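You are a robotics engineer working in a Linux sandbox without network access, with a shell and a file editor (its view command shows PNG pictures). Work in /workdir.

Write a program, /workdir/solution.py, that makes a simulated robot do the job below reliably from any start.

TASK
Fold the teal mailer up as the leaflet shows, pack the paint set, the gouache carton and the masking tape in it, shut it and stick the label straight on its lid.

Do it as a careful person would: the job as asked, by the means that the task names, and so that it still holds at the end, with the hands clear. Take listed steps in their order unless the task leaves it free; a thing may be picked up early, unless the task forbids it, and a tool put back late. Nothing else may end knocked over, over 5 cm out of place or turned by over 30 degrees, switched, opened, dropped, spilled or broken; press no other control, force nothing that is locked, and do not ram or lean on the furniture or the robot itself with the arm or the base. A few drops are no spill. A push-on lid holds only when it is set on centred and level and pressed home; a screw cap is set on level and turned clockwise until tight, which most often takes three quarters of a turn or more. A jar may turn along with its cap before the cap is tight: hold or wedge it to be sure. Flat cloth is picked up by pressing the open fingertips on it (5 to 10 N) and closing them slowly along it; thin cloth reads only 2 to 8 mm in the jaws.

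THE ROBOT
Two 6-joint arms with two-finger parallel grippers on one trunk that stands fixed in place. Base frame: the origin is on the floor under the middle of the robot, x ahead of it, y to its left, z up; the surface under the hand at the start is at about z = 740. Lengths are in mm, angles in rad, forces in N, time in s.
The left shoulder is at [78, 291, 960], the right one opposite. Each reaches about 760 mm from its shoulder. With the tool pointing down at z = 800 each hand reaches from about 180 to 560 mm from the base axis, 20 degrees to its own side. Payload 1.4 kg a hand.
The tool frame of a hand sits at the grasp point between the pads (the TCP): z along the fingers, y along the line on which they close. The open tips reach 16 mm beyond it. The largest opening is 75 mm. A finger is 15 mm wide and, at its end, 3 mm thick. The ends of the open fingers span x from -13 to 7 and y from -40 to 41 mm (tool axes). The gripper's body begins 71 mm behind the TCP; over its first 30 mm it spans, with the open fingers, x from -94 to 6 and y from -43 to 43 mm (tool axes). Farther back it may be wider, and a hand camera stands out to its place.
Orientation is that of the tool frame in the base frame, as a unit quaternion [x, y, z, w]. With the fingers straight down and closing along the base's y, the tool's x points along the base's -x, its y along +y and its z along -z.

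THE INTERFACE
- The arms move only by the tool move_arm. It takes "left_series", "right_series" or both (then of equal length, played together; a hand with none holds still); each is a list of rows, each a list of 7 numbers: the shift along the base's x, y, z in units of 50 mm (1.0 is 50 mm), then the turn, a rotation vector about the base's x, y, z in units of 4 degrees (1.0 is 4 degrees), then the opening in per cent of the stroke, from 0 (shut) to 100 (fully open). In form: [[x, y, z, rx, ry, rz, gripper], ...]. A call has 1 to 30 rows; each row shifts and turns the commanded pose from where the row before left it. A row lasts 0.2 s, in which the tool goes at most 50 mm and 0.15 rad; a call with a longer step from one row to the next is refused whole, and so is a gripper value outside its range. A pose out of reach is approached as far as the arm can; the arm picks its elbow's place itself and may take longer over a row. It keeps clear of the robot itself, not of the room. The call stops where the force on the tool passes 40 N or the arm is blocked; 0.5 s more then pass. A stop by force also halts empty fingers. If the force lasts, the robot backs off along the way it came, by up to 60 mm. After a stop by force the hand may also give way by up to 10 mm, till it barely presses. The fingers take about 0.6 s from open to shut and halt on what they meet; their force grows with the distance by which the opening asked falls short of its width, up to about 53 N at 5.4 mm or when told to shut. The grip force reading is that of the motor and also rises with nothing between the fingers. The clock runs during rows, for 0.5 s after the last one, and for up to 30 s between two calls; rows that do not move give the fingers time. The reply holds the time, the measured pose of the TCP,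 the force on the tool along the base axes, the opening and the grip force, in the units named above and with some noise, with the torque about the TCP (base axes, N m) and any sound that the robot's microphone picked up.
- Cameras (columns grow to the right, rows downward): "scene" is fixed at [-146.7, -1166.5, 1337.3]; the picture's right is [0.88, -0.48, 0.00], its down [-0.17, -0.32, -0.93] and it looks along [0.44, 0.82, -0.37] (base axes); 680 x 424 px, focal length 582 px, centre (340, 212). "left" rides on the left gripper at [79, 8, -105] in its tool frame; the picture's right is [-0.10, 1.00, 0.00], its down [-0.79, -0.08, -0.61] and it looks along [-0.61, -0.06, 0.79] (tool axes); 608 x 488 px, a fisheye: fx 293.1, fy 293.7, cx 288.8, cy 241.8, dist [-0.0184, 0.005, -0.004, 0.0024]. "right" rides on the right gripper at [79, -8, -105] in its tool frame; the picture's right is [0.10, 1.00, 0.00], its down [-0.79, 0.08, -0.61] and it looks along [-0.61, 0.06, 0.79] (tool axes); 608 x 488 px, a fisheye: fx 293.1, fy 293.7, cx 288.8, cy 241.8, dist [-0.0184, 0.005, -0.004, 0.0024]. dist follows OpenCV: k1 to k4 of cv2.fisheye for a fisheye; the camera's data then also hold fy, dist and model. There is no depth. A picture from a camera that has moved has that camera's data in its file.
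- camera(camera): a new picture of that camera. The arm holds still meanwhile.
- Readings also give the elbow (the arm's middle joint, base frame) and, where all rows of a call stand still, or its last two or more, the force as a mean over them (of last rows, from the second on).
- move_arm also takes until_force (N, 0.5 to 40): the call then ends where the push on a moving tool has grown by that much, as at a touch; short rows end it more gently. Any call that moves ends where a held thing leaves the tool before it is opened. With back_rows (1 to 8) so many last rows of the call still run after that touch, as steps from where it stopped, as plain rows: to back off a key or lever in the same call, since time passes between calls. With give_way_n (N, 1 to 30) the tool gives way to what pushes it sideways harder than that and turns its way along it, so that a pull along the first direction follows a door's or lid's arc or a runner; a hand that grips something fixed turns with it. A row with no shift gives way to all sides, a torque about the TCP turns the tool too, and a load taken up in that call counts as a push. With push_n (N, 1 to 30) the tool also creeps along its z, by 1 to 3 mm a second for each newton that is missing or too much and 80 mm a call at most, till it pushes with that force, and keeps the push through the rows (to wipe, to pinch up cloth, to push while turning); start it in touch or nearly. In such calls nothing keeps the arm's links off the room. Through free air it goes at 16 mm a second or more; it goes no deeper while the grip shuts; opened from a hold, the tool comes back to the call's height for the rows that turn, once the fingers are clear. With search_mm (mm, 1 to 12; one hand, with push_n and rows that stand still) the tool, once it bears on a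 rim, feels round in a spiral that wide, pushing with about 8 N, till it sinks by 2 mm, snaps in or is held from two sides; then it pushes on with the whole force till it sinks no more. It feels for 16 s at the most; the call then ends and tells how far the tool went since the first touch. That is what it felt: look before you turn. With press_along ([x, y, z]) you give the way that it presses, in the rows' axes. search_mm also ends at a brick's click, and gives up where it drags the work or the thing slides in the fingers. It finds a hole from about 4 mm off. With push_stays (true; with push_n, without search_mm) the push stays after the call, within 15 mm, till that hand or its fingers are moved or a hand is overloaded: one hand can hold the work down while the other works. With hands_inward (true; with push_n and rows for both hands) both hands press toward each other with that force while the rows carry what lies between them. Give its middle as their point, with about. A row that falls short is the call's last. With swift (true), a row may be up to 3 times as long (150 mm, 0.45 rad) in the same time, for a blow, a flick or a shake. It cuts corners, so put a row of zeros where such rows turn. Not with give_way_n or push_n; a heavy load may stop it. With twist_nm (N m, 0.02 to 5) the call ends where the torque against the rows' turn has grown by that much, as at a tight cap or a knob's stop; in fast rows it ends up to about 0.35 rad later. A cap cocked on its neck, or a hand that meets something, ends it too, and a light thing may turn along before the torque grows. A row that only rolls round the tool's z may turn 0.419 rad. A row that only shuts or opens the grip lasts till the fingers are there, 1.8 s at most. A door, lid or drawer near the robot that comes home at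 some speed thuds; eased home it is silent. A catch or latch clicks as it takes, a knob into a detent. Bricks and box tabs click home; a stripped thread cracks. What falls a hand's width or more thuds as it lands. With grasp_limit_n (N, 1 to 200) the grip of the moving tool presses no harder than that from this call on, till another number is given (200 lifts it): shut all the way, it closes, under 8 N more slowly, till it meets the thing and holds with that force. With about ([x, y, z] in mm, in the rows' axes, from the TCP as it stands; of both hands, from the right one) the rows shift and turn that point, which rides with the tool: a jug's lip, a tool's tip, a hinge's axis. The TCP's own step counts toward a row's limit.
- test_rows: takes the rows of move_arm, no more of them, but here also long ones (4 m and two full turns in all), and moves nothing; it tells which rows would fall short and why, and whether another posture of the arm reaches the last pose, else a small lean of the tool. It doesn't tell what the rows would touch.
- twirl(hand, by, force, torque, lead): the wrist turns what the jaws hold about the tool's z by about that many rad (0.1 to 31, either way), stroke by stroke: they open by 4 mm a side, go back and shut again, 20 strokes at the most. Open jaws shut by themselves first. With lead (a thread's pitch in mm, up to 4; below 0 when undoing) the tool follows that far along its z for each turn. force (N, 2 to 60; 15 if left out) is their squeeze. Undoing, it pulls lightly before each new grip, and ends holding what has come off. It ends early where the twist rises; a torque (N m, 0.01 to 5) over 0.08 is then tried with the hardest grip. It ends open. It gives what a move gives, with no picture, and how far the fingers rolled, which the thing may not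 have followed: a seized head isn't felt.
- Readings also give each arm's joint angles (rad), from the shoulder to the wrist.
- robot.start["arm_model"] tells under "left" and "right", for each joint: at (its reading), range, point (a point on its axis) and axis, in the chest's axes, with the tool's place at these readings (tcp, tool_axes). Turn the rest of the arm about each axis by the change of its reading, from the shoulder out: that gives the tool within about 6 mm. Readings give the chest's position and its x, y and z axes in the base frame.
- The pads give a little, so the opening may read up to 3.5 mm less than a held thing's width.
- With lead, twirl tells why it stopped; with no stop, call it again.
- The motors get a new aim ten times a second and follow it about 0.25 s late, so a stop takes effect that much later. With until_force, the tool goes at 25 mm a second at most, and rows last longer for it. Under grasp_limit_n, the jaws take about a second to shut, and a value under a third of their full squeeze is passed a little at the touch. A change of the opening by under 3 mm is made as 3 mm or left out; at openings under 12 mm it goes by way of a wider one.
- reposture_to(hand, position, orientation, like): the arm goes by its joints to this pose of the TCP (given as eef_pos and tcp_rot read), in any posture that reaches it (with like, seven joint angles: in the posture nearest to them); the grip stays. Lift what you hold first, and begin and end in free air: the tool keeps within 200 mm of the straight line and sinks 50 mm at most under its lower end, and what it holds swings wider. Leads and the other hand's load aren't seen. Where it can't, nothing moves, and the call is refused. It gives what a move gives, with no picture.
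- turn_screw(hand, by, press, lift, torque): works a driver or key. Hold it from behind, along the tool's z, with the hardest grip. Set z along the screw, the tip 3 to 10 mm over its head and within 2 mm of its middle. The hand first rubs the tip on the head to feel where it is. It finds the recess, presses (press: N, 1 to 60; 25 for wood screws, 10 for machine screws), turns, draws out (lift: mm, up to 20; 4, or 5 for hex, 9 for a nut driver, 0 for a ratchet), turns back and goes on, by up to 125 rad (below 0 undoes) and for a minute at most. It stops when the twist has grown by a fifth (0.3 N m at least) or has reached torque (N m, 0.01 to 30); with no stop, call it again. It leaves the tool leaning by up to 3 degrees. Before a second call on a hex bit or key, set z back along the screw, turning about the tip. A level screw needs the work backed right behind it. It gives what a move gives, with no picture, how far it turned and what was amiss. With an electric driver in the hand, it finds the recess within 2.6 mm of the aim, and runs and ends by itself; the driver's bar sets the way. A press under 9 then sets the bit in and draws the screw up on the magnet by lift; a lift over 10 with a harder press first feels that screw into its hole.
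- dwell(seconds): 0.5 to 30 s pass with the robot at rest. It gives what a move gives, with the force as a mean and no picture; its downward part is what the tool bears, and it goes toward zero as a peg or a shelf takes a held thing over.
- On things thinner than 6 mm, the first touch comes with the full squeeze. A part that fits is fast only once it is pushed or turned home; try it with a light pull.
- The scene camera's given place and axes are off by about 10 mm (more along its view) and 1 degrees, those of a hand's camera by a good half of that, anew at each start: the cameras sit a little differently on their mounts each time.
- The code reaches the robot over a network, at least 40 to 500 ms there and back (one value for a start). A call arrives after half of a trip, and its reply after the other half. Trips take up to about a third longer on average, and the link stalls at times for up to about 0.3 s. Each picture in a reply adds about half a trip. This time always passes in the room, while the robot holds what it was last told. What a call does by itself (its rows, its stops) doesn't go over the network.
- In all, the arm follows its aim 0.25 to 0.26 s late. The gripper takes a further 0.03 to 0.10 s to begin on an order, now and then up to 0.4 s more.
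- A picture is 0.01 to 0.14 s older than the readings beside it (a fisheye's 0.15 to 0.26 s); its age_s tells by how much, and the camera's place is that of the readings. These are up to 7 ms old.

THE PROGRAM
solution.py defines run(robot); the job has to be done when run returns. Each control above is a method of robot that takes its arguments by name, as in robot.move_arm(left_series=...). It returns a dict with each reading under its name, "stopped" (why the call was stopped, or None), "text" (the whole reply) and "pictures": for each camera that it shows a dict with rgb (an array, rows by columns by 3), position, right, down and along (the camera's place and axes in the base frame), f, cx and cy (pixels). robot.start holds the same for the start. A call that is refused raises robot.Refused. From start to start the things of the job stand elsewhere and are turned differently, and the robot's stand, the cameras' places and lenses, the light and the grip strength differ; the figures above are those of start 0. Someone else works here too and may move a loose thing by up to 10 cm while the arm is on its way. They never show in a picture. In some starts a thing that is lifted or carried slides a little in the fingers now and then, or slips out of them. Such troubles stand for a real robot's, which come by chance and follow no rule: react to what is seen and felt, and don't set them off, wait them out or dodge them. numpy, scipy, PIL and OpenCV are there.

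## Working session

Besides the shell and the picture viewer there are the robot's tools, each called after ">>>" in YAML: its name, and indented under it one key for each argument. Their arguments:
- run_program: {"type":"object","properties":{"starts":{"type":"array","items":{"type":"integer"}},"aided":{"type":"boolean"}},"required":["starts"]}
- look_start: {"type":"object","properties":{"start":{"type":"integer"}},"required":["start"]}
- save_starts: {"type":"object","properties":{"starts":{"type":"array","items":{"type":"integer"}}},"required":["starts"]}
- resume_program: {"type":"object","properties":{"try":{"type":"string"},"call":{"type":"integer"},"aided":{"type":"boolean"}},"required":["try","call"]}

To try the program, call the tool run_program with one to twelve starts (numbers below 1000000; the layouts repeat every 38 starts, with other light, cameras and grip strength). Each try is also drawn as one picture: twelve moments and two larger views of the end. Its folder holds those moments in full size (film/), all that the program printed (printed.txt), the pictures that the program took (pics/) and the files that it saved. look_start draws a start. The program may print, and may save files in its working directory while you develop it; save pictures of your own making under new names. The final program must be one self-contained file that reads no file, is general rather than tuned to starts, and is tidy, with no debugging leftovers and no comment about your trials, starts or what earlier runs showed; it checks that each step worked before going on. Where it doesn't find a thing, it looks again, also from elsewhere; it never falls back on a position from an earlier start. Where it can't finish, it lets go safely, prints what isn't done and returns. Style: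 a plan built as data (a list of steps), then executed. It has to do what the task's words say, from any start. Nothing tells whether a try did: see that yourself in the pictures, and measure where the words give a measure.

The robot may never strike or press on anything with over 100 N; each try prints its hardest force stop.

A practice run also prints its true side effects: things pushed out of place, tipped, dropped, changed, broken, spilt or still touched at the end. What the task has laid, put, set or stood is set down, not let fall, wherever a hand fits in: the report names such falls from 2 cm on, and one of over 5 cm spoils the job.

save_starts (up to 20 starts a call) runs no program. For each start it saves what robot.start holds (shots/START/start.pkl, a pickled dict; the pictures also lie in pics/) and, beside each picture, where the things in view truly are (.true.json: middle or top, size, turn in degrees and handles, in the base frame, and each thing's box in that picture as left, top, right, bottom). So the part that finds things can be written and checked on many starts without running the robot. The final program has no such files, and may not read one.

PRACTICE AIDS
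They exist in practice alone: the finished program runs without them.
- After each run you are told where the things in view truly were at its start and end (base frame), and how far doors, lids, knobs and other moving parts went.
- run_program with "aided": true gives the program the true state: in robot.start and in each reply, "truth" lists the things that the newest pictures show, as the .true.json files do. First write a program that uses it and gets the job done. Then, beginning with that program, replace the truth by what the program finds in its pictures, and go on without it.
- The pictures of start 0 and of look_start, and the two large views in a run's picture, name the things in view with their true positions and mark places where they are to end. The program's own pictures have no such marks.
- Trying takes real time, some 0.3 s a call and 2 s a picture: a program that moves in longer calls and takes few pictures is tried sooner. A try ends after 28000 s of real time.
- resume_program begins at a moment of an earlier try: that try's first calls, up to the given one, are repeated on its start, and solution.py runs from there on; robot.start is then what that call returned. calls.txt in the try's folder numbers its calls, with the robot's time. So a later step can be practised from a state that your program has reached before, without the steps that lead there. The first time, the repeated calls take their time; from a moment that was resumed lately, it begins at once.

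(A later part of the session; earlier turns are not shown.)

```bash
cd /workdir/v3 && cat c1.py c2.py
```

```text
"""Folds a roll-end mailer, packs it, shuts it and labels it.

Lengths are in mm, forces in N, joint angles in rad and all other angles in degrees.
The mailer's frame has its origin under the middle of the base, x to the right and y to the back wall.
"""
import math
import re
from collections import namedtuple
from contextlib import suppress

import cv2
import numpy as np
from numpy.linalg import inv, norm
from scipy import ndimage
from scipy.optimize import least_squares
from scipy.spatial.transform import Rotation

TABLE = 740.0
X, Y, Z = np.eye(3)
ZERO = np.zeros(3)


class Trouble(Exception):
    """Something did not go as it should."""


# ---------------------------------------------------------------- geometry

def unit(v):
    return np.asarray(v, float) / norm(v)


def capped(v, most):
    return v * most / max(norm(v), most)


def sin(degrees):
    return math.sin(math.radians(degrees))


def cos(degrees):
    return math.cos(math.radians(degrees))


def bearing(degrees):
    return np.array([cos(degrees), sin(degrees), 0.0])


def wrap(degrees):
    return (degrees + 180) % 360 - 180


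def heading(d):
    return math.degrees(math.atan2(d[1], d[0]))


def from_rotvec(v):
    return cv2.Rodrigues(np.array(v, float))[0]


def to_rotvec(R):
    return cv2.Rodrigues(np.ascontiguousarray(R))[0].ravel()


def turn(axis, degrees):
    return from_rotvec(unit(axis) * math.radians(degrees))


def pose(p, R=np.eye(3)):
    T = np.eye(4)
    T[:3, :3], T[:3, 3] = R, p
    return T


def about(p, R):
    """The turn R about the point p."""
    return pose(p - R @ p, R)


def on_table(x, y, yaw):
    return pose([x, y, TABLE], turn(Z, yaw))


def yaw_of(T):
    return heading(T[:3, 0])


def apply(T, points):
    return np.asarray(points, float) @ T[:3, :3].T + T[:3, 3]


def shifted(T, d):
    return pose(T[:3, 3] + d, T[:3, :3])


def nudged(T, x):
    """T moved along its own axes by x[:3] and turned about them by x[3:6] degrees."""
    return T @ pose(x[:3], from_rotvec(np.radians(x[3:6])))


def difference(A, B):
    """The shift and the rotation vector that take B to A."""
    return A[:3, 3] - B[:3, 3], to_rotvec(A[:3, :3] @ B[:3, :3].T)


def agree(A, B, mm, degrees):
    d, w = difference(A, B)
    return norm(d) < mm and norm(w) < math.radians(degrees)


def blend(A, B, t):
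    d, w = difference(B, A)
    return pose(A[:3, 3] + d * t, from_rotvec(w * t) @ A[:3, :3])


def aim(toward, tilt, camera):
    """Tool axes: fingers down with the hand camera on one bearing, then tilted to point toward another."""
    x = bearing(camera)
    return turn(np.cross(bearing(toward), Z), tilt) @ np.c_[x, np.cross(-Z, x), -Z]


def lean(inward, forward):
    """Tool axes with the camera toward -y, pointing toward -x and toward +y by these angles."""
    return turn(Y, inward) @ aim(90, forward, 270)


class Picture:
    """A hand camera's picture, with its fisheye lens and its pose."""

    def __init__(self, data):
        self.rgb = data['rgb']
        self.focal = np.array([data['f'], data['fy']])
        self.centre = np.array([data['cx'], data['cy']])
        self.fisheye = np.array(data['dist'])
        axes = np.c_[data['right'], data['down'], data['along']]
        self.pose = pose(data['position'], Rotation.from_matrix(axes).as_matrix())

    def stretch(self, angle):
        return np.polyval(np.r_[self.fisheye[::-1], 1], np.minimum(angle ** 2, 2.5))

    def project(self, points, T=None):
        T = self.pose if T is None else T
        p = (np.asarray(points, float) - T[:3, 3]) @ T[:3, :3]
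        r = norm(p[..., :2], axis=-1, keepdims=True) + 1e-9
        angle = np.arctan2(r, p[..., 2:])
        return p[..., :2] / r * angle * self.stretch(angle) * self.focal + self.centre

    def rays(self, pixels, T=None):
        x = (np.asarray(pixels, float) - self.centre) / self.focal
        angle = r = norm(x, axis=-1, keepdims=True) + 1e-9
        for _ in range(5):
            angle = r / self.stretch(angle)
        return np.concatenate([x / r * np.sin(angle), np.cos(angle)], -1) @ (self.pose if T is None else T)[:3, :3].T

    def on_level(self, pixels, z):
        """Where the rays through these pixels meet the height z."""
        rays = self.rays(pixels)
        return self.pose[:3, 3] + rays * (z - self.pose[2, 3]) / rays[..., 2:]

    def sample(self, pixels):
        """Colours at a two-dimensional array of pixels; black outside the picture."""
        uv = np.asarray(pixels, np.float32)
        return cv2.remap(self.rgb.astype(np.float32), uv[..., 0], uv[..., 1], cv2.INTER_LINEAR)


# ---------------------------------------------------------------- the arms

JOINTS = [0, 1, 3, 4, 5, 6]                                     # the readings that belong to real joints
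STIFFNESS = np.array([80, 80, 80, 10, 10, 10]) * 1000.0         # of the motors, N mm a radian
FLEX = np.array([0.14, 0.14, 0.14, 0.07, 0.07, 0.02])           # unread give, as a share of the motors' give
STICTION = np.radians([0.14, 0.33, 0.27, 0.25, 0.24, 0.16])     # how far a moving joint trails its command
TIP = np.array([-2.0, 0.0, 15.0])                               # the middle of the shut fingertips, tool axes
OPEN = 75.0


class Arm:
    """One arm: its fitted kinematics, its latest readings and what it was last told."""

    def __init__(self, start, name):
        self.name, self.side = name, 1 if name == 'left' else -1
        model = start['arm_model'][name]
        chest = pose(start['chest position'], np.array(start['chest axes']).T)
        self.rest = np.array(model['at'])[JOINTS]
        self.limits = np.array(model['range'])[JOINTS].T
        self.points = apply(chest, model['point'])[JOINTS]
        self.axes = np.array([unit(chest[:3, :3] @ model['axis'][j]) for j in JOINTS])
        self.tool = chest @ pose(model['tcp'], Rotation.from_matrix(np.array(model['tool_axes']).T).as_matrix())
        self.read(start)
        self.given_mount = inv(self.reading) @ Picture(start['pictures'][name]).pose
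        self.trim, self.lead = np.zeros(6), np.zeros(6)
        self.point, self.grip, self.holding, self.adrift = TIP, min(self.width, OPEN), False, False
        self.forget_commands()
        self.adopt(np.zeros(18))

    def read(self, reply):
        axes = Rotation.from_quat(reply[self.name + '_tcp_rot']).as_matrix()
        self.reading = pose(reply[self.name + '_eef_pos'], axes)
        self.q = np.array(reply[self.name + '_joint angles'])[JOINTS]
        self.width = reply[self.name + '_grip_width']

    def forget_commands(self):
        self.sent, self.target = self.reading, self.q
        self.push, self.bend = ZERO, np.zeros(6)

    def adopt(self, fit):
        """Takes on joint offsets (6), a shift and a turn of the whole arm (6) and of its camera (6)."""
        self.fit, self.offsets = fit, np.radians(fit[:6])
        self.stand = shifted(about(self.points[0], from_rotvec(np.radians(fit[9:12]))), fit[6:9])
        self.mount = nudged(self.given_mount, fit[12:])

    def nominal(self, q):
        """The tool pose, joint points and joint axes that the controller reckons with."""
        T, points, axes = np.eye(4), [], []
        for point, axis, angle in zip(self.points, self.axes, q - self.rest):
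            points.append(apply(T, point))
            axes.append(T[:3, :3] @ axis)
            T = T @ about(point, from_rotvec(axis * angle))
        return T @ self.tool, np.array(points), np.array(axes)

    def actual(self, q):
        """The real tool pose at these readings, with the offsets and the sag, and its Jacobian."""
        T, points, axes = self.nominal(q)
        places = np.array([points[1:3].mean(0), points[2:4].mean(0), points[4], apply(T, [-35, 0, -110])])
        weights = np.array([12, 12, 4.4, 11]) * (np.array([1, 2, 3, 5]) >= np.arange(6)[:, None])
        moments = np.cross(weights @ places - weights.sum(1)[:, None] * points, -Z)
        T, points, axes = self.nominal(q + self.offsets + (moments * axes).sum(1) * FLEX / STIFFNESS)
        return self.stand @ T, np.r_[np.cross(axes, T[:3, 3] - points).T, axes.T]

    def solve(self, T, q):
        """Joint angles near q that bring the real tool to T, and the distance left; the turn yields before the place."""
        low, high = self.limits[0] + 0.03, self.limits[1] - 0.03
        scale = np.repeat([1, 40], 3)
        for _ in range(50):
            now, J = self.actual(q)
            error, J = np.concatenate(difference(T, now)) * scale, J * scale[:, None]
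            if norm(error) < 0.02:
                break
            for _ in range(2):
                step = np.linalg.solve(J.T @ J + 25 * np.eye(6), J.T @ error)
                J = J * ~((q <= low) & (step < 0) | (q >= high) & (step > 0))
            if np.abs(step).max() < 1e-4:
                break
            q = np.clip(q + step * min(1, 0.4 / np.abs(step).max()), low, high)
        return q, norm(error)

    def leeway(self, *poses):
        """How far the joints stay from their limits at these poses; below zero if one is out of reach."""
        found = [self.solve(T, self.rest) for T in poses]
        return min(-left / 30 if left > 0.3 else min(*(q - self.limits[0]), *(self.limits[1] - q), q[2] - 0.4) for q, left in found)

    def loaded(self):
        """The joint readings with the give that the present load adds to them unread."""
        return self.q + FLEX * (self.q - self.target - self.bend)

    def now(self):
        return self.actual(self.loaded())[0]

    def goal(self):
        return self.actual(self.target)[0]

    def point_jacobian(self, q):
        T, J = self.actual(q)
        return J[:3] + np.cross(J[3:].T, T[:3, :3] @ self.point).T

    def give(self):
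        """The compliance at the working point, mm a newton, in base axes."""
        J = self.point_jacobian(self.target)
        return J * (1 + FLEX) / STIFFNESS @ J.T

    def command(self, q, push):
        """The pose to ask for so that the joints end at q while the working point pushes with this force."""
        bend = self.point_jacobian(q).T @ push * (1 + FLEX) / STIFFNESS
        self.lead = np.clip(self.lead + (q + bend - self.target - self.bend) / 0.002, -1, 1)
        self.target, self.bend, self.push = q, bend, push
        return self.nominal(np.clip(q + bend + self.trim + STICTION * self.lead, self.limits[0] + 0.01, self.limits[1] - 0.01))[0]

    def postures(self, way):
        """A way's stops with joint angles in place of the poses."""
        q, found, self.history = self.target, [], []
        for T, push, grip in way:
            q, left = self.solve(T, q)
            if left > 15:
                raise Trouble(f'the {self.name} hand cannot reach {T[:3, 3].round()}')
            found.append((q, push, grip))
        return found

    def row(self, q, push, grip):
        """One row of move_arm toward these joint angles."""
        self.history.append((self.sent, self.target, self.bend, self.push))
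        (d, w), self.grip = difference(self.command(q, push), self.sent), grip
        if norm(d) < 0.1 and norm(w) < 1e-3:
            d = w = ZERO
        d, w = capped(d, 49.5), capped(w, 0.148)
        self.sent = pose(self.sent[:3, 3] + d, from_rotvec(w) @ self.sent[:3, :3])
        return [float(v) for v in (*d / 50, *np.degrees(w) / 4, 100 * self.grip / OPEN)]

    def fall_short(self, row, distance):
        """Takes in that a call has ended this far short of one of its rows; gives how much of the way is left."""
        wanted, aimed = self.goal(), [state[0] for state in self.history[1:]] + [self.sent]
        before, self.target, self.bend, self.push = self.history[row - 1]
        length = norm(difference(aimed[row - 1], before)[0])
        self.sent, self.adrift = blend(aimed[row - 1], before, min(1, distance / (length + 0.01))), True
        return norm(difference(wanted, self.goal())[0])


def rows_needed(A, f, B, g, step):
    """How many rows take a tool from pose A and push f to B and g; it slows down where it comes into touch."""
    d, w = difference(B, A)
    most = (min(step, 3.5), 0.13, 1) if g.any() and not f.any() else (step, min(0.13, step / 120), 3)
    return max(1, math.ceil(max(norm(v) / m for v, m in zip((d, w, g - f), most)) - 0.01))


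class Rig:
    """Both arms and their cameras."""

    def __init__(self, robot):
        self.robot, self.clicks = robot, 0
        self.left, self.right = self.arms = [Arm(robot.start, name) for name in ('left', 'right')]

    def move(self, ways, step=30, rest=0, **options):
        """Plays ways {arm: [(pose, push, opening), ...]} together, step mm a row, then stands for some rows."""
        stops = {arm: [(arm.goal(), arm.push, arm.grip)] + way for arm, way in ways.items()}
        dense = {arm: [] for arm in ways}
        for k in range(1, max(map(len, stops.values()))):
            legs = {arm: (way[min(k, len(way)) - 1], way[min(k, len(way) - 1)]) for arm, way in stops.items()}
            n = max(rows_needed(*first[:2], *last[:2], step) for first, last in legs.values())
            for arm, ((A, f, u), (B, g, v)) in legs.items():
                dense[arm] += [(blend(A, B, t), f + (g - f) * t, u + (v - u) * t) for t in np.arange(1, n + 1) / n]
        self.play({arm: way + way[-1:] * rest for arm, way in dense.items()}, options)

    def play(self, ways, options):
        """Sends ways with one stop a row. A panel that springs out of open jaws halts both arms; they go on from there."""
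        while any(ways.values()):
            standing = {arm: [(arm.goal(), arm.push, arm.grip)] for arm in self.arms}
            postures = {arm: arm.postures(way[:30]) for arm, way in ways.items()}
            halt = self.send({arm.name + '_series': [arm.row(*stop) for stop in way] for arm, way in postures.items()}, options)
            if halt:
                self.move({**standing, **{arm: [way[halt - 1]] for arm, way in ways.items()}}, step=10)
            ways = {arm: way[halt or 30:] for arm, way in ways.items()}

    def send(self, rows, options):
        """Plays rows; gives the number of the row in which a harmless halt came, if one did."""
        reply = self.robot.move_arm(**rows, **options)
        stopped, self.clicks = reply['stopped'], self.clicks + reply['text'].count('click')
        for arm in self.arms:
            before = arm.reading
            arm.read(reply)
            if stopped:
                arm.forget_commands()
                arm.sent, arm.adrift = arm.reading if arm.name + '_series' in rows else before, True
        halt = re.search(r'row (\d+) \((\w+) hand\): the held thing left', stopped or '')
        if halt and not getattr(self, halt[2]).holding:
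            return int(halt[1])
        if stopped:
            raise Trouble(stopped)
        short = re.search(r'(\w+) hand out of reach\D*(\d+)(?:.*?short by ([\d.]+) mm)?', reply['text'])
        if short and max(arm.fall_short(int(short[2]), float(short[3] or 0) * (arm.name == short[1]))
                         for arm in self.arms if arm.name + '_series' in rows) > 12:
            raise Trouble(f'the {short[1]} arm is held back by the robot itself')

    def travel(self, arm, poses):
        """Takes a free hand straight through these poses, turning it as its joints allow."""
        way, q = [], arm.target
        for T in poses:
            goal = arm.solve(T, arm.rest)[0]
            start = arm.actual(q)[0]
            d, w = difference(arm.actual(goal)[0], start)
            n = math.ceil(max(norm(d) / 36, norm(w) / 0.11, np.abs(goal - q).max() / 0.15, 0.1))
            for t in np.arange(1, n + 1) / n:
                between = q + (goal - q) * t
                straight = pose(start[:3, 3] + d * t, arm.actual(between)[0][:3, :3])
                way.append((arm.actual(arm.solve(straight, between)[0])[0], ZERO, arm.grip))
            q = goal
        self.move({arm: way}, step=42, rest=1)
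        if arm.adrift:
            self.anchor(arm)

    def cross(self, arm, end, over=0):
        """Takes a free hand up to a height over the table, across, and down to a pose."""
        z = max(arm.goal()[2, 3], end[2, 3], TABLE + over)
        self.travel(arm, [shifted(T, Z * (z - T[2, 3])) for T in (arm.goal(), end)] + [end])

    def anchor(self, arm):
        """After a stop the commanded pose is only roughly known; this sets it outright."""
        try:
            arm.read(self.robot.reposture_to(
                hand=arm.name, position=arm.sent[:3, 3].tolist(), like=np.insert(arm.q, 2, 0).tolist(),
                orientation=Rotation.from_matrix(arm.sent[:3, :3]).as_quat().tolist()))
            arm.adrift = False
        except self.robot.Refused:
            pass

    def look(self, arm):
        picture = Picture(self.robot.camera(camera=arm.name)['pictures'][arm.name])
        picture.pose = arm.now() @ arm.mount
        return picture


class Hand:
    """An arm that works in the frame of a thing; with mirror -1 that frame's x is read the other way round."""

    def __init__(self, rig, arm, thing, mirror=1):
        self.rig, self.arm, self.thing = rig, arm, thing
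        self.flip, self.flip_tool = np.diag([mirror, 1.0, 1.0]), np.diag([1.0, mirror, 1.0])
        self.work_with(TIP)

    def work_with(self, point):
        """Makes this point of the tool the one that places and pushes refer to."""
        self.point, self.arm.point = np.array(point, float), self.flip_tool @ point

    def axes(self):
        return self.thing.frame[:3, :3] @ self.flip

    def pose(self, p, R):
        return pose(self.thing.frame[:3, 3] + self.axes() @ (p - R @ self.point), self.axes() @ R @ self.flip_tool)

    def local(self, T):
        """The working point and the tool axes of a tool pose."""
        R = self.axes().T @ T[:3, :3] @ self.flip_tool
        return self.axes().T @ (T[:3, 3] - self.thing.frame[:3, 3]) + R @ self.point, R

    def tip(self):
        return self.local(self.arm.now())[0]

    def goal(self):
        return self.local(self.arm.goal())

    def way(self, *stops):
        """Stops are (place, tool axes), followed by a push and an opening where these are wanted."""
        def stop(p, R, push=ZERO, grip=self.arm.grip):
            return self.pose(np.array(p, float), R), self.axes() @ push, grip

        return {self.arm: [stop(*s) for s in stops]}

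    def move(self, *stops, step=20, rest=0, grip=None, **options):
        if grip is not None:
            self.arm.grip = grip
        self.rig.move(self.way(*stops), step, rest, **options)

    def push(self, force, rest=1, **options):
        self.move((*self.goal(), np.array(force, float)), rest=rest, **options)

    def wait(self, seconds):
        self.push(self.axes().T @ self.arm.push, rest=round(seconds * 5))

    def go(self, p, R, over=0, back=30, grip=None):
        """Rises to a height, crosses over, and comes in along the fingers."""
        if grip is not None:
            self.arm.grip = grip
        self.rig.cross(self.arm, self.pose(p - R[:, 2] * back, R), over)
        if back:
            self.move((p, R), step=12, rest=1)

    def withdraw(self, distance):
        """Eases off and backs out along the fingers."""
        p, R = self.goal()
        self.move((p, R), (p - R[:, 2] * distance, R), step=15)

    def press(self, p, R, force, over=100):
        """Sets the shut fingertips on a point from above and presses on it."""
        p = np.array(p, float)
        self.work_with(TIP)
        self.go(p + Z * 11, R, over, grip=0)
        self.move((p, R, -Z), (p, R, np.array(force, float)), step=10, rest=1)

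    def pinch(self, p, R, opening, widths, over=0, back=45):
        """Shuts the jaws on a wall of the mailer, whose thickness has to lie between two widths."""
        p = np.array(p, float)
        self.work_with(TIP)
        self.go(p, R, over, back, opening)
        self.move((p, R), grip=0, rest=5, grasp_limit_n=200)
        if not widths[0] <= self.arm.width <= widths[1]:
            raise Trouble(f'the {self.arm.name} jaws shut to {self.arm.width:.1f} mm')

    def let_go(self, opening, distance):
        self.move(self.goal(), step=8)
        self.move(self.goal(), grip=opening, rest=3)
        self.withdraw(distance)

    def shove(self, end):
        """Slides the thing in the jaws over the table."""
        (p, R), start, way = self.goal(), self.thing.frame, []
        for t in np.linspace(0, 1, 5):
            self.thing.frame = blend(start, end, t)
            way += self.way((p, R, -Z))[self.arm]
        self.rig.move({self.arm: way}, step=12, rest=2)

    def stroke(self, stops, force, most, strut=0):
        """Pushes a panel through stops (place, normal, way up the panel, tool axes), as hard as it takes.

        With a strut force the pad bears on the panel's cut edge instead; gives whether it stayed there.
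        """
        forces = np.array([force, 0.0])
        for k, (p, *ways, R) in enumerate(stops + stops[-1:] * 4):
            self.move((p, R, (forces - [0, strut]) @ ways), step=(8 if norm(p - self.goal()[0]) < 18 else 12) - 6 * (strut > 0))
            lag, ways = np.array(ways) @ (p - self.tip()), np.array(ways) @ self.axes().T
            if strut and lag[1] > max(2 * strut, 14):
                return False
            if k >= len(stops) - 1 and (lag[0] < 1.5 or forces[0] == most):
                break
            forces += np.clip(0.8 * np.linalg.solve(ways @ self.arm.give() @ ways.T, lag), -2, 3)
            forces[0] = np.clip(forces[0], 0, most)
            forces[1] = np.clip(forces[1], -0.4 * forces[0], 0.4 * forces[0]) * (not strut)
        return True


def together(steps):
    """Takes hands through steps {hand: (place, tool axes, normal)}; each pushes till it no longer trails along its normal."""
    forces = {hand: ZERO for step in steps for hand in step}
    for step in steps:
        for _ in range(4):
            ways = {hand.arm: hand.way((p, R, forces[hand]))[hand.arm] for hand, (p, R, _) in step.items()}
            next(iter(step)).rig.move(ways, step=5, rest=1)
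            lags = {hand: p - hand.tip() for hand, (p, _, _) in step.items()}
            for hand, lag in lags.items():
                more = 0.7 * np.linalg.solve(hand.axes().T @ hand.arm.give() @ hand.axes(), lag)
                forces[hand] = capped(forces[hand] + capped(more, 2), 8)
            if all(lags[hand] @ normal < 2 for hand, (_, _, normal) in step.items()):
                break
```

```bash
cd /workdir/v3 && cat dry.py dbg.py; cat drypatch.py | head -80
```

```text
"""Kinematic dry run of ../solution.py on a layout"""
import sys,os,pickle,json,glob,numpy as np
S=int(sys.argv[1]); src=open('/workdir/solution.py').read(); ns={'__name__':'solx','S':S}
os.makedirs(f'/tmp/dry/{S}',exist_ok=True); os.chdir(f'/tmp/dry/{S}')
exec(compile(src,'/workdir/solution.py','exec'),ns); ns['DRY']=True
Rot=ns['Rotation']; st=pickle.load(open(f'/workdir/shots/{S}/start.pkl','rb')); st.pop('truth',None)
ns['TRUE']={t['name']:t for c in ('scene','left','right') for t in json.load(open(f'/workdir/shots/{S}/pics/000_{c}.true.json'))['things']}
def callers():
    f,out=sys._getframe(),{}
    while f: out.setdefault(f.f_code.co_name,f.f_locals); f=f.f_back
    return out
class Mock:
    start=st; t=0; held={}
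    def bind(s,job): s.g=job.rig
    def reply(s):
        r=dict(time=round(s.t,1),stopped=None,text='',truth=[],pictures=st['pictures']); C=callers(); r['text']='click'*('roll_wall' in C)
        for a in s.g.arms:
            h=a.name; q=a.target+a.bend*(1 if 'peel_label' in C else ns['FLEX']/(1+ns['FLEX'])); T=a.nominal(q)[0]
            r[h+'_eef_pos']=T[:3,3]; r[h+'_tcp_rot']=Rot.from_matrix(T[:3,:3]).as_quat(); r[h+'_joint angles']=np.insert(q,2,0)
            if a.grip>0: s.held[h]=0
            elif 'pinch' in C and C['pinch']['self'].arm is a and 'go' not in C: s.held[h]=np.mean(C['pinch']['widths'])
            elif 'pick' in C and h=='left': s.held[h]=C['pick']['thing'].size[1]-1
            elif 'hold_back_ear' in C: s.held[h]=2.5
            r[h+'_grip_width']=max(a.grip,s.held.get(h,0)); r[h+'_force']=[0,0,0]; r[h+'_grip_force']=0; r[h+'_ft_torque']=[0,0,0]
        return r
    def move_arm(s,left_series=None,right_series=None,**kw):
        s.t+=.7+.2*len(left_series or right_series); return s.reply()
    def camera(s,camera): return s.reply()
    class Refused(Exception): pass
    def reposture_to(s,**k): return s.reply()
    def dwell(s,seconds): return s.reply()
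exec(open('/workdir/v3/drypatch.py').read(),ns)
ns['run'](Mock())

# ================================================================ development harness
import sys,types,pickle,glob,traceback,os,time
np.set_printoptions(precision=1,suppress=True,linewidth=200)
NAMES={'front wall':'front','back wall':'back','lid':'lid','tuck flap':'flap'}
for s_,n_ in {1:'right',-1:'left'}.items():
    for k_,v_ in {'front ear':'front ear','back ear':'back ear','lid wing':'wing','outer wall':'outer','wall top':'top','inner wall':'inner'}.items(): NAMES[n_+' '+k_]=(v_,s_)
def short(n): return n[:2] if isinstance(n,str) else ''.join(w[0] for w in n[0].split()).upper()+('r' if n[1]>0 else 'l')
HAND_BALLS=np.array([[-4,0,0,10],[-14,0,-22,22],[-25,0,-48,32],[-62,0,-58,24],[-18,20,-85,26],[-18,-20,-85,26],[-70,20,-85,26],[-70,-20,-85,26],[-44,0,-125,32],[-44,0,-166,36],[75,0,-115,22],[45,0,-125,12],[15,0,-125,12]],float)
GUARD=np.array([[0,-3,-4,7,8],[0,-86,-5,-57,11],[0,-2,28,-58,9],[0,-2,-28,-58,9],[0,-38,-6,-132,19],[0,-89,35,-71,7],[0,-85,-38,-86,8],[0,-43,0,-162,34],[0,91,0,-118,7],[0,48,0,-117,7],
  [1,34,-3,-13,29],[2,-1,9,-1,49],[2,-9,-42,71,23],[2,-17,-39,12,26],[1,-30,2,-4,31],[3,-3,7,-10,47],[3,-4,8,22,44],[3,-2,-32,65,32],[3,0,-27,107,37],[3,-12,-30,142,38],[3,-24,-32,178,39],[3,0,0,224,46],[3,-11,3,266,56],[3,-41,-45,212,49]],float)
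def _axes(z,x):
    z=unit(z); x=unit(x-z*(x@z)); return np.c_[x,np.cross(z,x),z]
def gap(A,B): return (norm(A[:,None,:3]-B[None,:,:3],axis=2)-A[:,None,3]-B[None,:,3]).min()
def guard(a,q):
    T,P,A=a.nominal(q); F=np.array([T,pose(P[4],_axes(A[5],A[4])),pose(P[3],_axes(A[4],A[3])),pose(P[3],_axes(P[2]-P[3],A[3]))])[GUARD[:,0].astype(int)]
    return np.c_[np.einsum('kij,kj->ki',F[:,:3,:3],GUARD[:,1:4])+F[:,:3,3],GUARD[:,4]]
def balls(a,q,real=True):
    T=a.actual(q)[0] if real else a.nominal(q)[0]
    return np.c_[apply(T,HAND_BALLS[:,:3]),HAND_BALLS[:,3]]
def hand_points(w):
    P=[]
    for z,x0,t in zip(*[np.interp(np.linspace(15,-57,19),[-57,-40,-20,0,15],v) for v in ([-57,-40,-20,0,15],[-100,-58,-39,-20,-8],[22,16,9,5,3])]):
        for x in np.linspace(x0,5,max(3,int((5-x0)/8))):
            for s in (1,-1): P+=[(x,s*w/2,z),(x,s*(w/2+t),z)]
    P+=[(x,y,z) for x in np.linspace(-94,6,9) for y in np.linspace(-43,43,7) for z in (-63,-90)]
    P+=[(-44+30*math.cos(a),30*math.sin(a),z) for a in np.arange(8)*math.pi/4 for z in (-110,-140,-170,-195)]
    P+=[(x,y,z) for x in (62,88) for y in (-22,0,22) for z in (-98,-130)]
    return np.array(P,float)
from scipy.spatial import cKDTree
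import functools
@functools.lru_cache(None)
def cloud(w):
    P=list(hand_points(w))+[(x,y,z) for x in np.linspace(-94,6,11) for y in np.linspace(-43,43,10) for z in (-63,-76,-89,-102) if z in (-63,-102) or x in (-94,6) or abs(y)==43]
    P+=[(x,y,-122) for x in range(0,70,10) for y in (-10,10)]+[(x,y,z) for x in (62,75,88) for y in (-22,-11,0,11,22) for z in (-98,-114,-130)]
    P+=[(-44+33*cos(a),33*sin(a),z) for a in range(0,360,24) for z in range(-110,-200,-12)]
    P=np.array(P,float); return P,cKDTree(P)
def apart(A,wa,B,wb):
    return cloud(5*round(wa/5))[1].query(apply(inv(A)@B,cloud(5*round(wb/5))[0]),distance_upper_bound=60)[0].min().clip(0,60)-3
def panel_gap(P,angles,name):
    L=apply(inv(panel_pose(name,angles)),P); a=np.array(PANELS[name][3],float); d=np.roll(a,-1,0)-a; r=L[:,None,:2]-a
    t=np.clip((r*d).sum(2)/(d*d).sum(1),0,1); e=norm(r-t[...,None]*d,axis=2).min(1)
    cross=((r[...,1]<0)!=(r[...,1]<d[:,1]))&(r[...,0]<d[:,0]*r[...,1]/(d[:,1]+1e-9)); e[cross.sum(1)%2==1]=0
    return np.hypot(e,np.maximum(np.abs(L[:,2]-1.5)-1.5,0))
def clear(T,w,angles,skip=25,below=12):
    H=hand_points(w); P=apply(T,H[H[:,2]<15-skip])
    d={short(n):panel_gap(P,angles,n).min() for n in PANELS}; d['table']=P[:,2].min()
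    return {n:round(v) for n,v in sorted(d.items(),key=lambda t:t[1])[:3] if v<below}
class Spy:
    def __init__(s,robot):
        s.robot=robot; s.start=robot.start; s.calls=0; s.A={}; s.F=None; s.things={}; s.shown={}; s.t=0; s.see(robot.start); s.file=open('trace.txt','w'); s.warn={}; s.pics=[]; s.sounds=[]
    def see(s,r):
        s.t=r.get('time',s.t)
        if 'left_joint angles' in r: s.last=r; s.moved=s.calls
        for t in r.get('truth') or []:
            n=t['name'].replace('teal mailer ',''); s.things[n]=t
            if n in NAMES and 'now' in t: s.A[NAMES[n]]=t['now']
            if n=='teal mailer': s.F=t
    def state(s,full=False):
        d={short(n):round(v) for n,v in s.A.items()}
        if s.F: d['@']=(*[round(c) for c in s.F['centre']],round(s.F['yaw']),round(s.F.get('tilt',0)))
        o=' '.join(f'{k}={v}'.replace(' ','') for k,v in d.items() if (v if full else v!=s.shown.get(k,0))); s.shown=d; return o
    def log(s,*a): print(*a,file=s.file,flush=True)
    def __getattr__(s,name):
        if name=='Refused': return s.robot.Refused
        def call(**kw):
            r=getattr(s.robot,name)(**kw); s.calls+=1; s.see(r); return r
        return call
SPY=None; JOB=None
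def note(*a): SPY.log('   #',*a)
def say(*a): print(*a); SPY.log('   ##',*a)
_row=Arm.row; _send=Rig.send; _look=Rig.look
def row(a,T,push,grip):
    r=_row(a,T,push,grip); a.__dict__.setdefault('_rows',[]).append((a.target,a.target+a.bend,grip)); return r
def send(g,rows,options):
    n=max(map(len,rows.values())); Q=[a.__dict__.pop('_rows',None) or [(a.target,a.target+a.bend,a.grip)]*n for a in g.arms]; w=[]
    gs=min(apart(*[v for a,q in zip(g.arms,Q) for v in (a.actual(q[i][0])[0],q[i][2])]) for i in range(n)); gc=min(gap(*(guard(a,q[i][1]) for a,q in zip(g.arms,Q))) for i in range(n))
    if gs<10 or gc<10: w.append(f'GAP{gs:.0f}/{gc:.0f}')
    for a,q in zip(g.arms,Q):
        if a.name+'_series' not in rows: continue
        qc=np.array([x[1] for x in q]); lim=np.minimum(qc-a.limits[0],a.limits[1]-qc).min(0)
        if lim.min()<.02: w.append(f'{a.name[0]}JOINT{lim.argmin()}')
        B=np.concatenate([balls(a,x,False) for x in qc])
        if 'DRY' in globals() and JOB.mailer.frame is not None:
            Fi=inv(JOB.mailer.frame); A=JOB.mailer.angles; hits={}
            for i,x in enumerate(q):
                T=Fi@a.actual(x[0])[0]
                for k,v in clear(T,x[2],A,0 if TRAVEL else 35,12 if TRAVEL else 3).items(): hits[k]=min(hits.get(k,(99,)),(v,i))
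                G=guard(a,x[0])[10:]; P=apply(Fi,G[:,:3]); v=min([(panel_gap(P,A,k)-G[:,3]).min() for k in PANELS]+[(P[:,2]-G[:,3]).min()])
                if v<10: hits['arm']=min(hits.get('arm',(99,)),(round(v),i))
            if hits: w.append(a.name[0]+'HIT '+' '.join(f'{k}:{v}@{i}' for k,(v,i) in hits.items()))
        b=min(off_trunk(a.nominal(x)[0]) for x in qc)
        if b<5: w.append(a.name[0]+f'BODY{b:.0f}')
    try:
        r=_send(g,rows,options)
        if r: w.append(f'HALT{r}')
        if 'of reach' in SPY.last['text']: w.append('SHORT')
        return r
    except Trouble as e: w.append('STOP '+str(e)[:75]+' '.join(l[58:140] for l in SPY.last['text'].split('\n') if 'of reach' in l)); raise
    finally:
        F=JOB.mailer.frame if JOB.mailer.frame is not None else np.eye(4); o=[]
        for a in g.arms:
            if a.name+'_series' not in rows: continue
            T=inv(F)@a.now(); p=apply(T,a.point); e=p-apply(inv(F)@a.goal(),a.point); f=F[:3,:3].T@a.push
            i=lambda v:','.join(f'{x:.0f}' for x in v)
            o.append(f'{a.name[0].upper()} {i(p)} e{i(e)}'+(f' f{i(f)}' if norm(f) else '')+f' w{a.width:.0f}')
            c=clear(T,a.width,SPY.A or JOB.mailer.angles,below=4)
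            if c: o.append('!'+','.join(c))
        if 'label' in SPY.things and JOB.mailer.angles['lid']>80: w.append(result().split('label=')[-1].split(' ')[0])
        snd=[l for l in SPY.last['text'].split('\n') if 'sound' in l.lower() or 'heard' in l.lower()]
        SPY.log(SPY.calls,*o,'|',SPY.state(),*w,*snd)
        if w: SPY.warn[SPY.calls]=w
def look(g,a):
    p=_look(g,a); SPY.pics.append(dict(call=SPY.calls,arm=a.name,data=dict(p.__dict__,rgb=cv2.imencode('.jpg',p.rgb[...,::-1],[cv2.IMWRITE_JPEG_QUALITY,97,cv2.IMWRITE_JPEG_SAMPLING_FACTOR,cv2.IMWRITE_JPEG_SAMPLING_FACTOR_444])[1]),gauge=getattr(JOB,'gauge',None),A=dict(SPY.A),F=SPY.F,frame=JOB.mailer.frame,angles=dict(JOB.mailer.angles),things=dict(SPY.things),tools={b.name:(b.now(),b.width) for b in g.arms})); return p
TRAVEL=False; _travel=Rig.travel
def travel(g,*a,**k):
    global TRAVEL
    TRAVEL=True
    try: _travel(g,*a,**k)
    finally: TRAVEL=False
Rig.travel=travel
Arm.row=row; Rig.send=send; Rig.look=look
_m=types.ModuleType('sol'); sys.modules['sol']=_m
for _k,_v in list(globals().items()):
    if isinstance(_v,type) and _v.__module__==Arm.__module__ and _v is not Arm: setattr(_m,_k,_v); _v.__module__='sol'
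_m.Arm=Arm; Arm.__module__='sol'
def ck(name):
    r=JOB.rig.robot; JOB.rig.robot=None
    pickle.dump((JOB,SPY.moved,SPY.A,SPY.F,SPY.things),open(f'ck_{name}.pkl','wb')); JOB.rig.robot=r
    print(name,SPY.moved,stamp(SPY.last),file=open('cks.txt','a'))
def stamp(r): return '_'.join(f'{v:.2f}' for v in [*r['left_joint angles'],*r['right_joint angles'],r['time']])
def begin(robot):
    """A fresh job, or the checkpoint of an earlier try that matches the readings."""
    global SPY,JOB
    SPY=Spy(robot); k=0
    if robot.start['time']>1:
        now=np.array(stamp(robot.start).split('_'),float); best=[]
        for f in sorted(glob.glob('/workdir/runs/*/cks.txt'))[-60:]:
            for l in open(f):
                n,c,s=l.split(); d=np.array(s.split('_'),float)-now; best.append((abs(d[:-1]).sum()+abs(d[-1])/100,f,n))
        d,f,n=min(best,key=lambda b:(b[0],-float(b[2]))); k=int(n.split('.')[0]); print('resume',f.split('/')[-2],n,round(d,2))
        JOB,SPY.calls,SPY.A,SPY.F,SPY.things=pickle.load(open(f.replace('cks.txt',f'ck_{n}.pkl'),'rb')); JOB.rig.robot=SPY; SPY.state(); SPY.moved=SPY.calls
    else: JOB=Job(SPY)
    if 'DRY' in globals(): robot.bind(JOB)
    return k
def tframe(t): return on_table(*t['centre'][:2],t['yaw'])
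def true_frame(): return getattr(JOB,'gauge',np.eye(4))@tframe(SPY.F)
def off(A,B,period=360):
    E=inv(B)@A; return f'{E[0,3]:.0f},{E[1,3]:.0f},{(yaw_of(E)+period/2)%period-period/2:.0f}'
_locate=Mailer.locate; _spy=spy
def locate(m,picture,free):
    t=time.process_time(); ok=_locate(m,picture,free)
    if SPY.F: SPY.log('   # SEE' if ok else '   # BLIND',off(m.frame,true_frame()),*[f'{short(n)}={m.angles[n]:.0f}/{SPY.A.get(n,0):.0f}' for n in PANELS if abs(m.angles[n]-SPY.A.get(n,0))>(3 if n in free else 12)],*[f't{time.process_time()-t:.1f}']*(time.process_time()-t>1))
    else: SPY.log('   # SEE' if ok else '   # BLIND',off(m.frame,on_table(0,0,0)),*[f'{short(n)}={m.angles[n]:.0f}' for n in free])
    return ok
def spy(job,thing,*a):
    ok=_spy(job,thing,*a)
    if ok: SPY.log('   # SPY',thing.name[:5],off(thing.frame,getattr(JOB,'gauge',np.eye(4))@tframe(SPY.things[thing.name]) if thing.name in SPY.things else on_table(0,0,0),1 if thing.round else 180))
    return ok
Mailer.locate=locate
_le=label_error
def label_error(job,slope):
    E=_le(job,slope); SPY.log('   # LAB',off(inv(E)@job.mailer.frame,job.mailer.frame),'true',result().split('label=')[-1].split(' ')[0]); return E
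def result():
    if not SPY.F: return ''
    F=tframe(SPY.F)
    return ' '.join(f"{n[:5]}={off(tframe(t),F,180)},z{t['centre'][2]-740:.0f},t{t.get('tilt',0):.0f}" for n,t in SPY.things.items() if n in ('label',*JOB.goods))
STOP=99; GIVE_UP=99
def experiment(robot):
    first=begin(robot); line=[]; fails=0
    for k,step in list(enumerate(PLAN))[first:STOP]:
        n=[0,0]
        def act(*a):
            n[0]+=1; SPY.log('   # ACT',k,step.act.__name__,*step.args); step.act(*a)
            if k==0 and SPY.F: JOB.gauge=JOB.mailer.frame@inv(tframe(SPY.F))
        def done(*a):
            ck(f'{k}.{n[1]}'); n[1]+=1; return step.done(*a)
        c=SPY.moved; SPY.log(f'   # STEP{k}',step.words,SPY.state(True))
        try: ok=carry_out(JOB,step._replace(act=act,done=done,tries=min(step.tries,GIVE_UP) if k>3 else step.tries))
        finally: print(f'{k}@{c}'+(f'x{n[0]}' if n[0]!=1 else ''),end=' ')
        if not ok: say('FAILED',step.words); return
    ck(f'{k+1}.0')
    if STOP>=len(PLAN): JOB.let_go()
def run(robot):
    try: experiment(robot)
    except Trouble as e: say('TROUBLE',e)
    except Exception as e: SPY.log(traceback.format_exc()); say('CRASH',repr(e)[:100])
    finally:
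        if SPY:
            say('END',SPY.calls,f't{SPY.t:.0f}',SPY.state(True),result()); pickle.dump(SPY.pics,open('pics.pkl','wb'))
def _cal(job):
    job.mailer.frame=tframe(TRUE['teal mailer']); job.calibrated=True
    for t in [*job.goods.values(),job.label]: t.frame=shifted(tframe(TRUE[t.name]),Z*75*(t is job.label))
PLAN[0]=PLAN[0]._replace(act=_cal)
Mailer.locate=lambda *a:True
def spy(*a): return True
def find_thing(*a): return np.eye(4) if hasattr(JOB,'stuck') else None
def _stick(job): stick_label(job); job.stuck=True
PLAN[-2]=PLAN[-2]._replace(act=_stick)
_room=Room.__init__
def _r(s,pictures,loose,feeder):
    fs=[f for f in sorted(glob.glob('/workdir/runs/*/ck_2.0.pkl')) if int(f.split('/')[-2].split('start')[1])%38==S]
    if fs:
        j=pickle.load(open(fs[-1],'rb'))[0]; s.__dict__.update(j.room.__dict__); JOB.mailer.frame=j.mailer.frame; JOB.label.frame=j.label.frame
        for n in j.goods: JOB.goods[n].frame=j.goods[n].frame
    elif os.path.exists(f'/workdir/runs/126_start{S}'):
        P=[]
        for d in pickle.load(open(f'/workdir/runs/126_start{S}/pics.pkl','rb'))[-6:]: P.append(Picture.__new__(Picture)); P[-1].__dict__.update(d['data'])
        _room(s,P,loose,feeder)
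    else: s.edge=200; s.clear=Clearance((FLOOR_PLAN[...,0]>640)|covered_by(feeder))
Room.__init__=_r
def label_error(*a): return np.eye(4)
```

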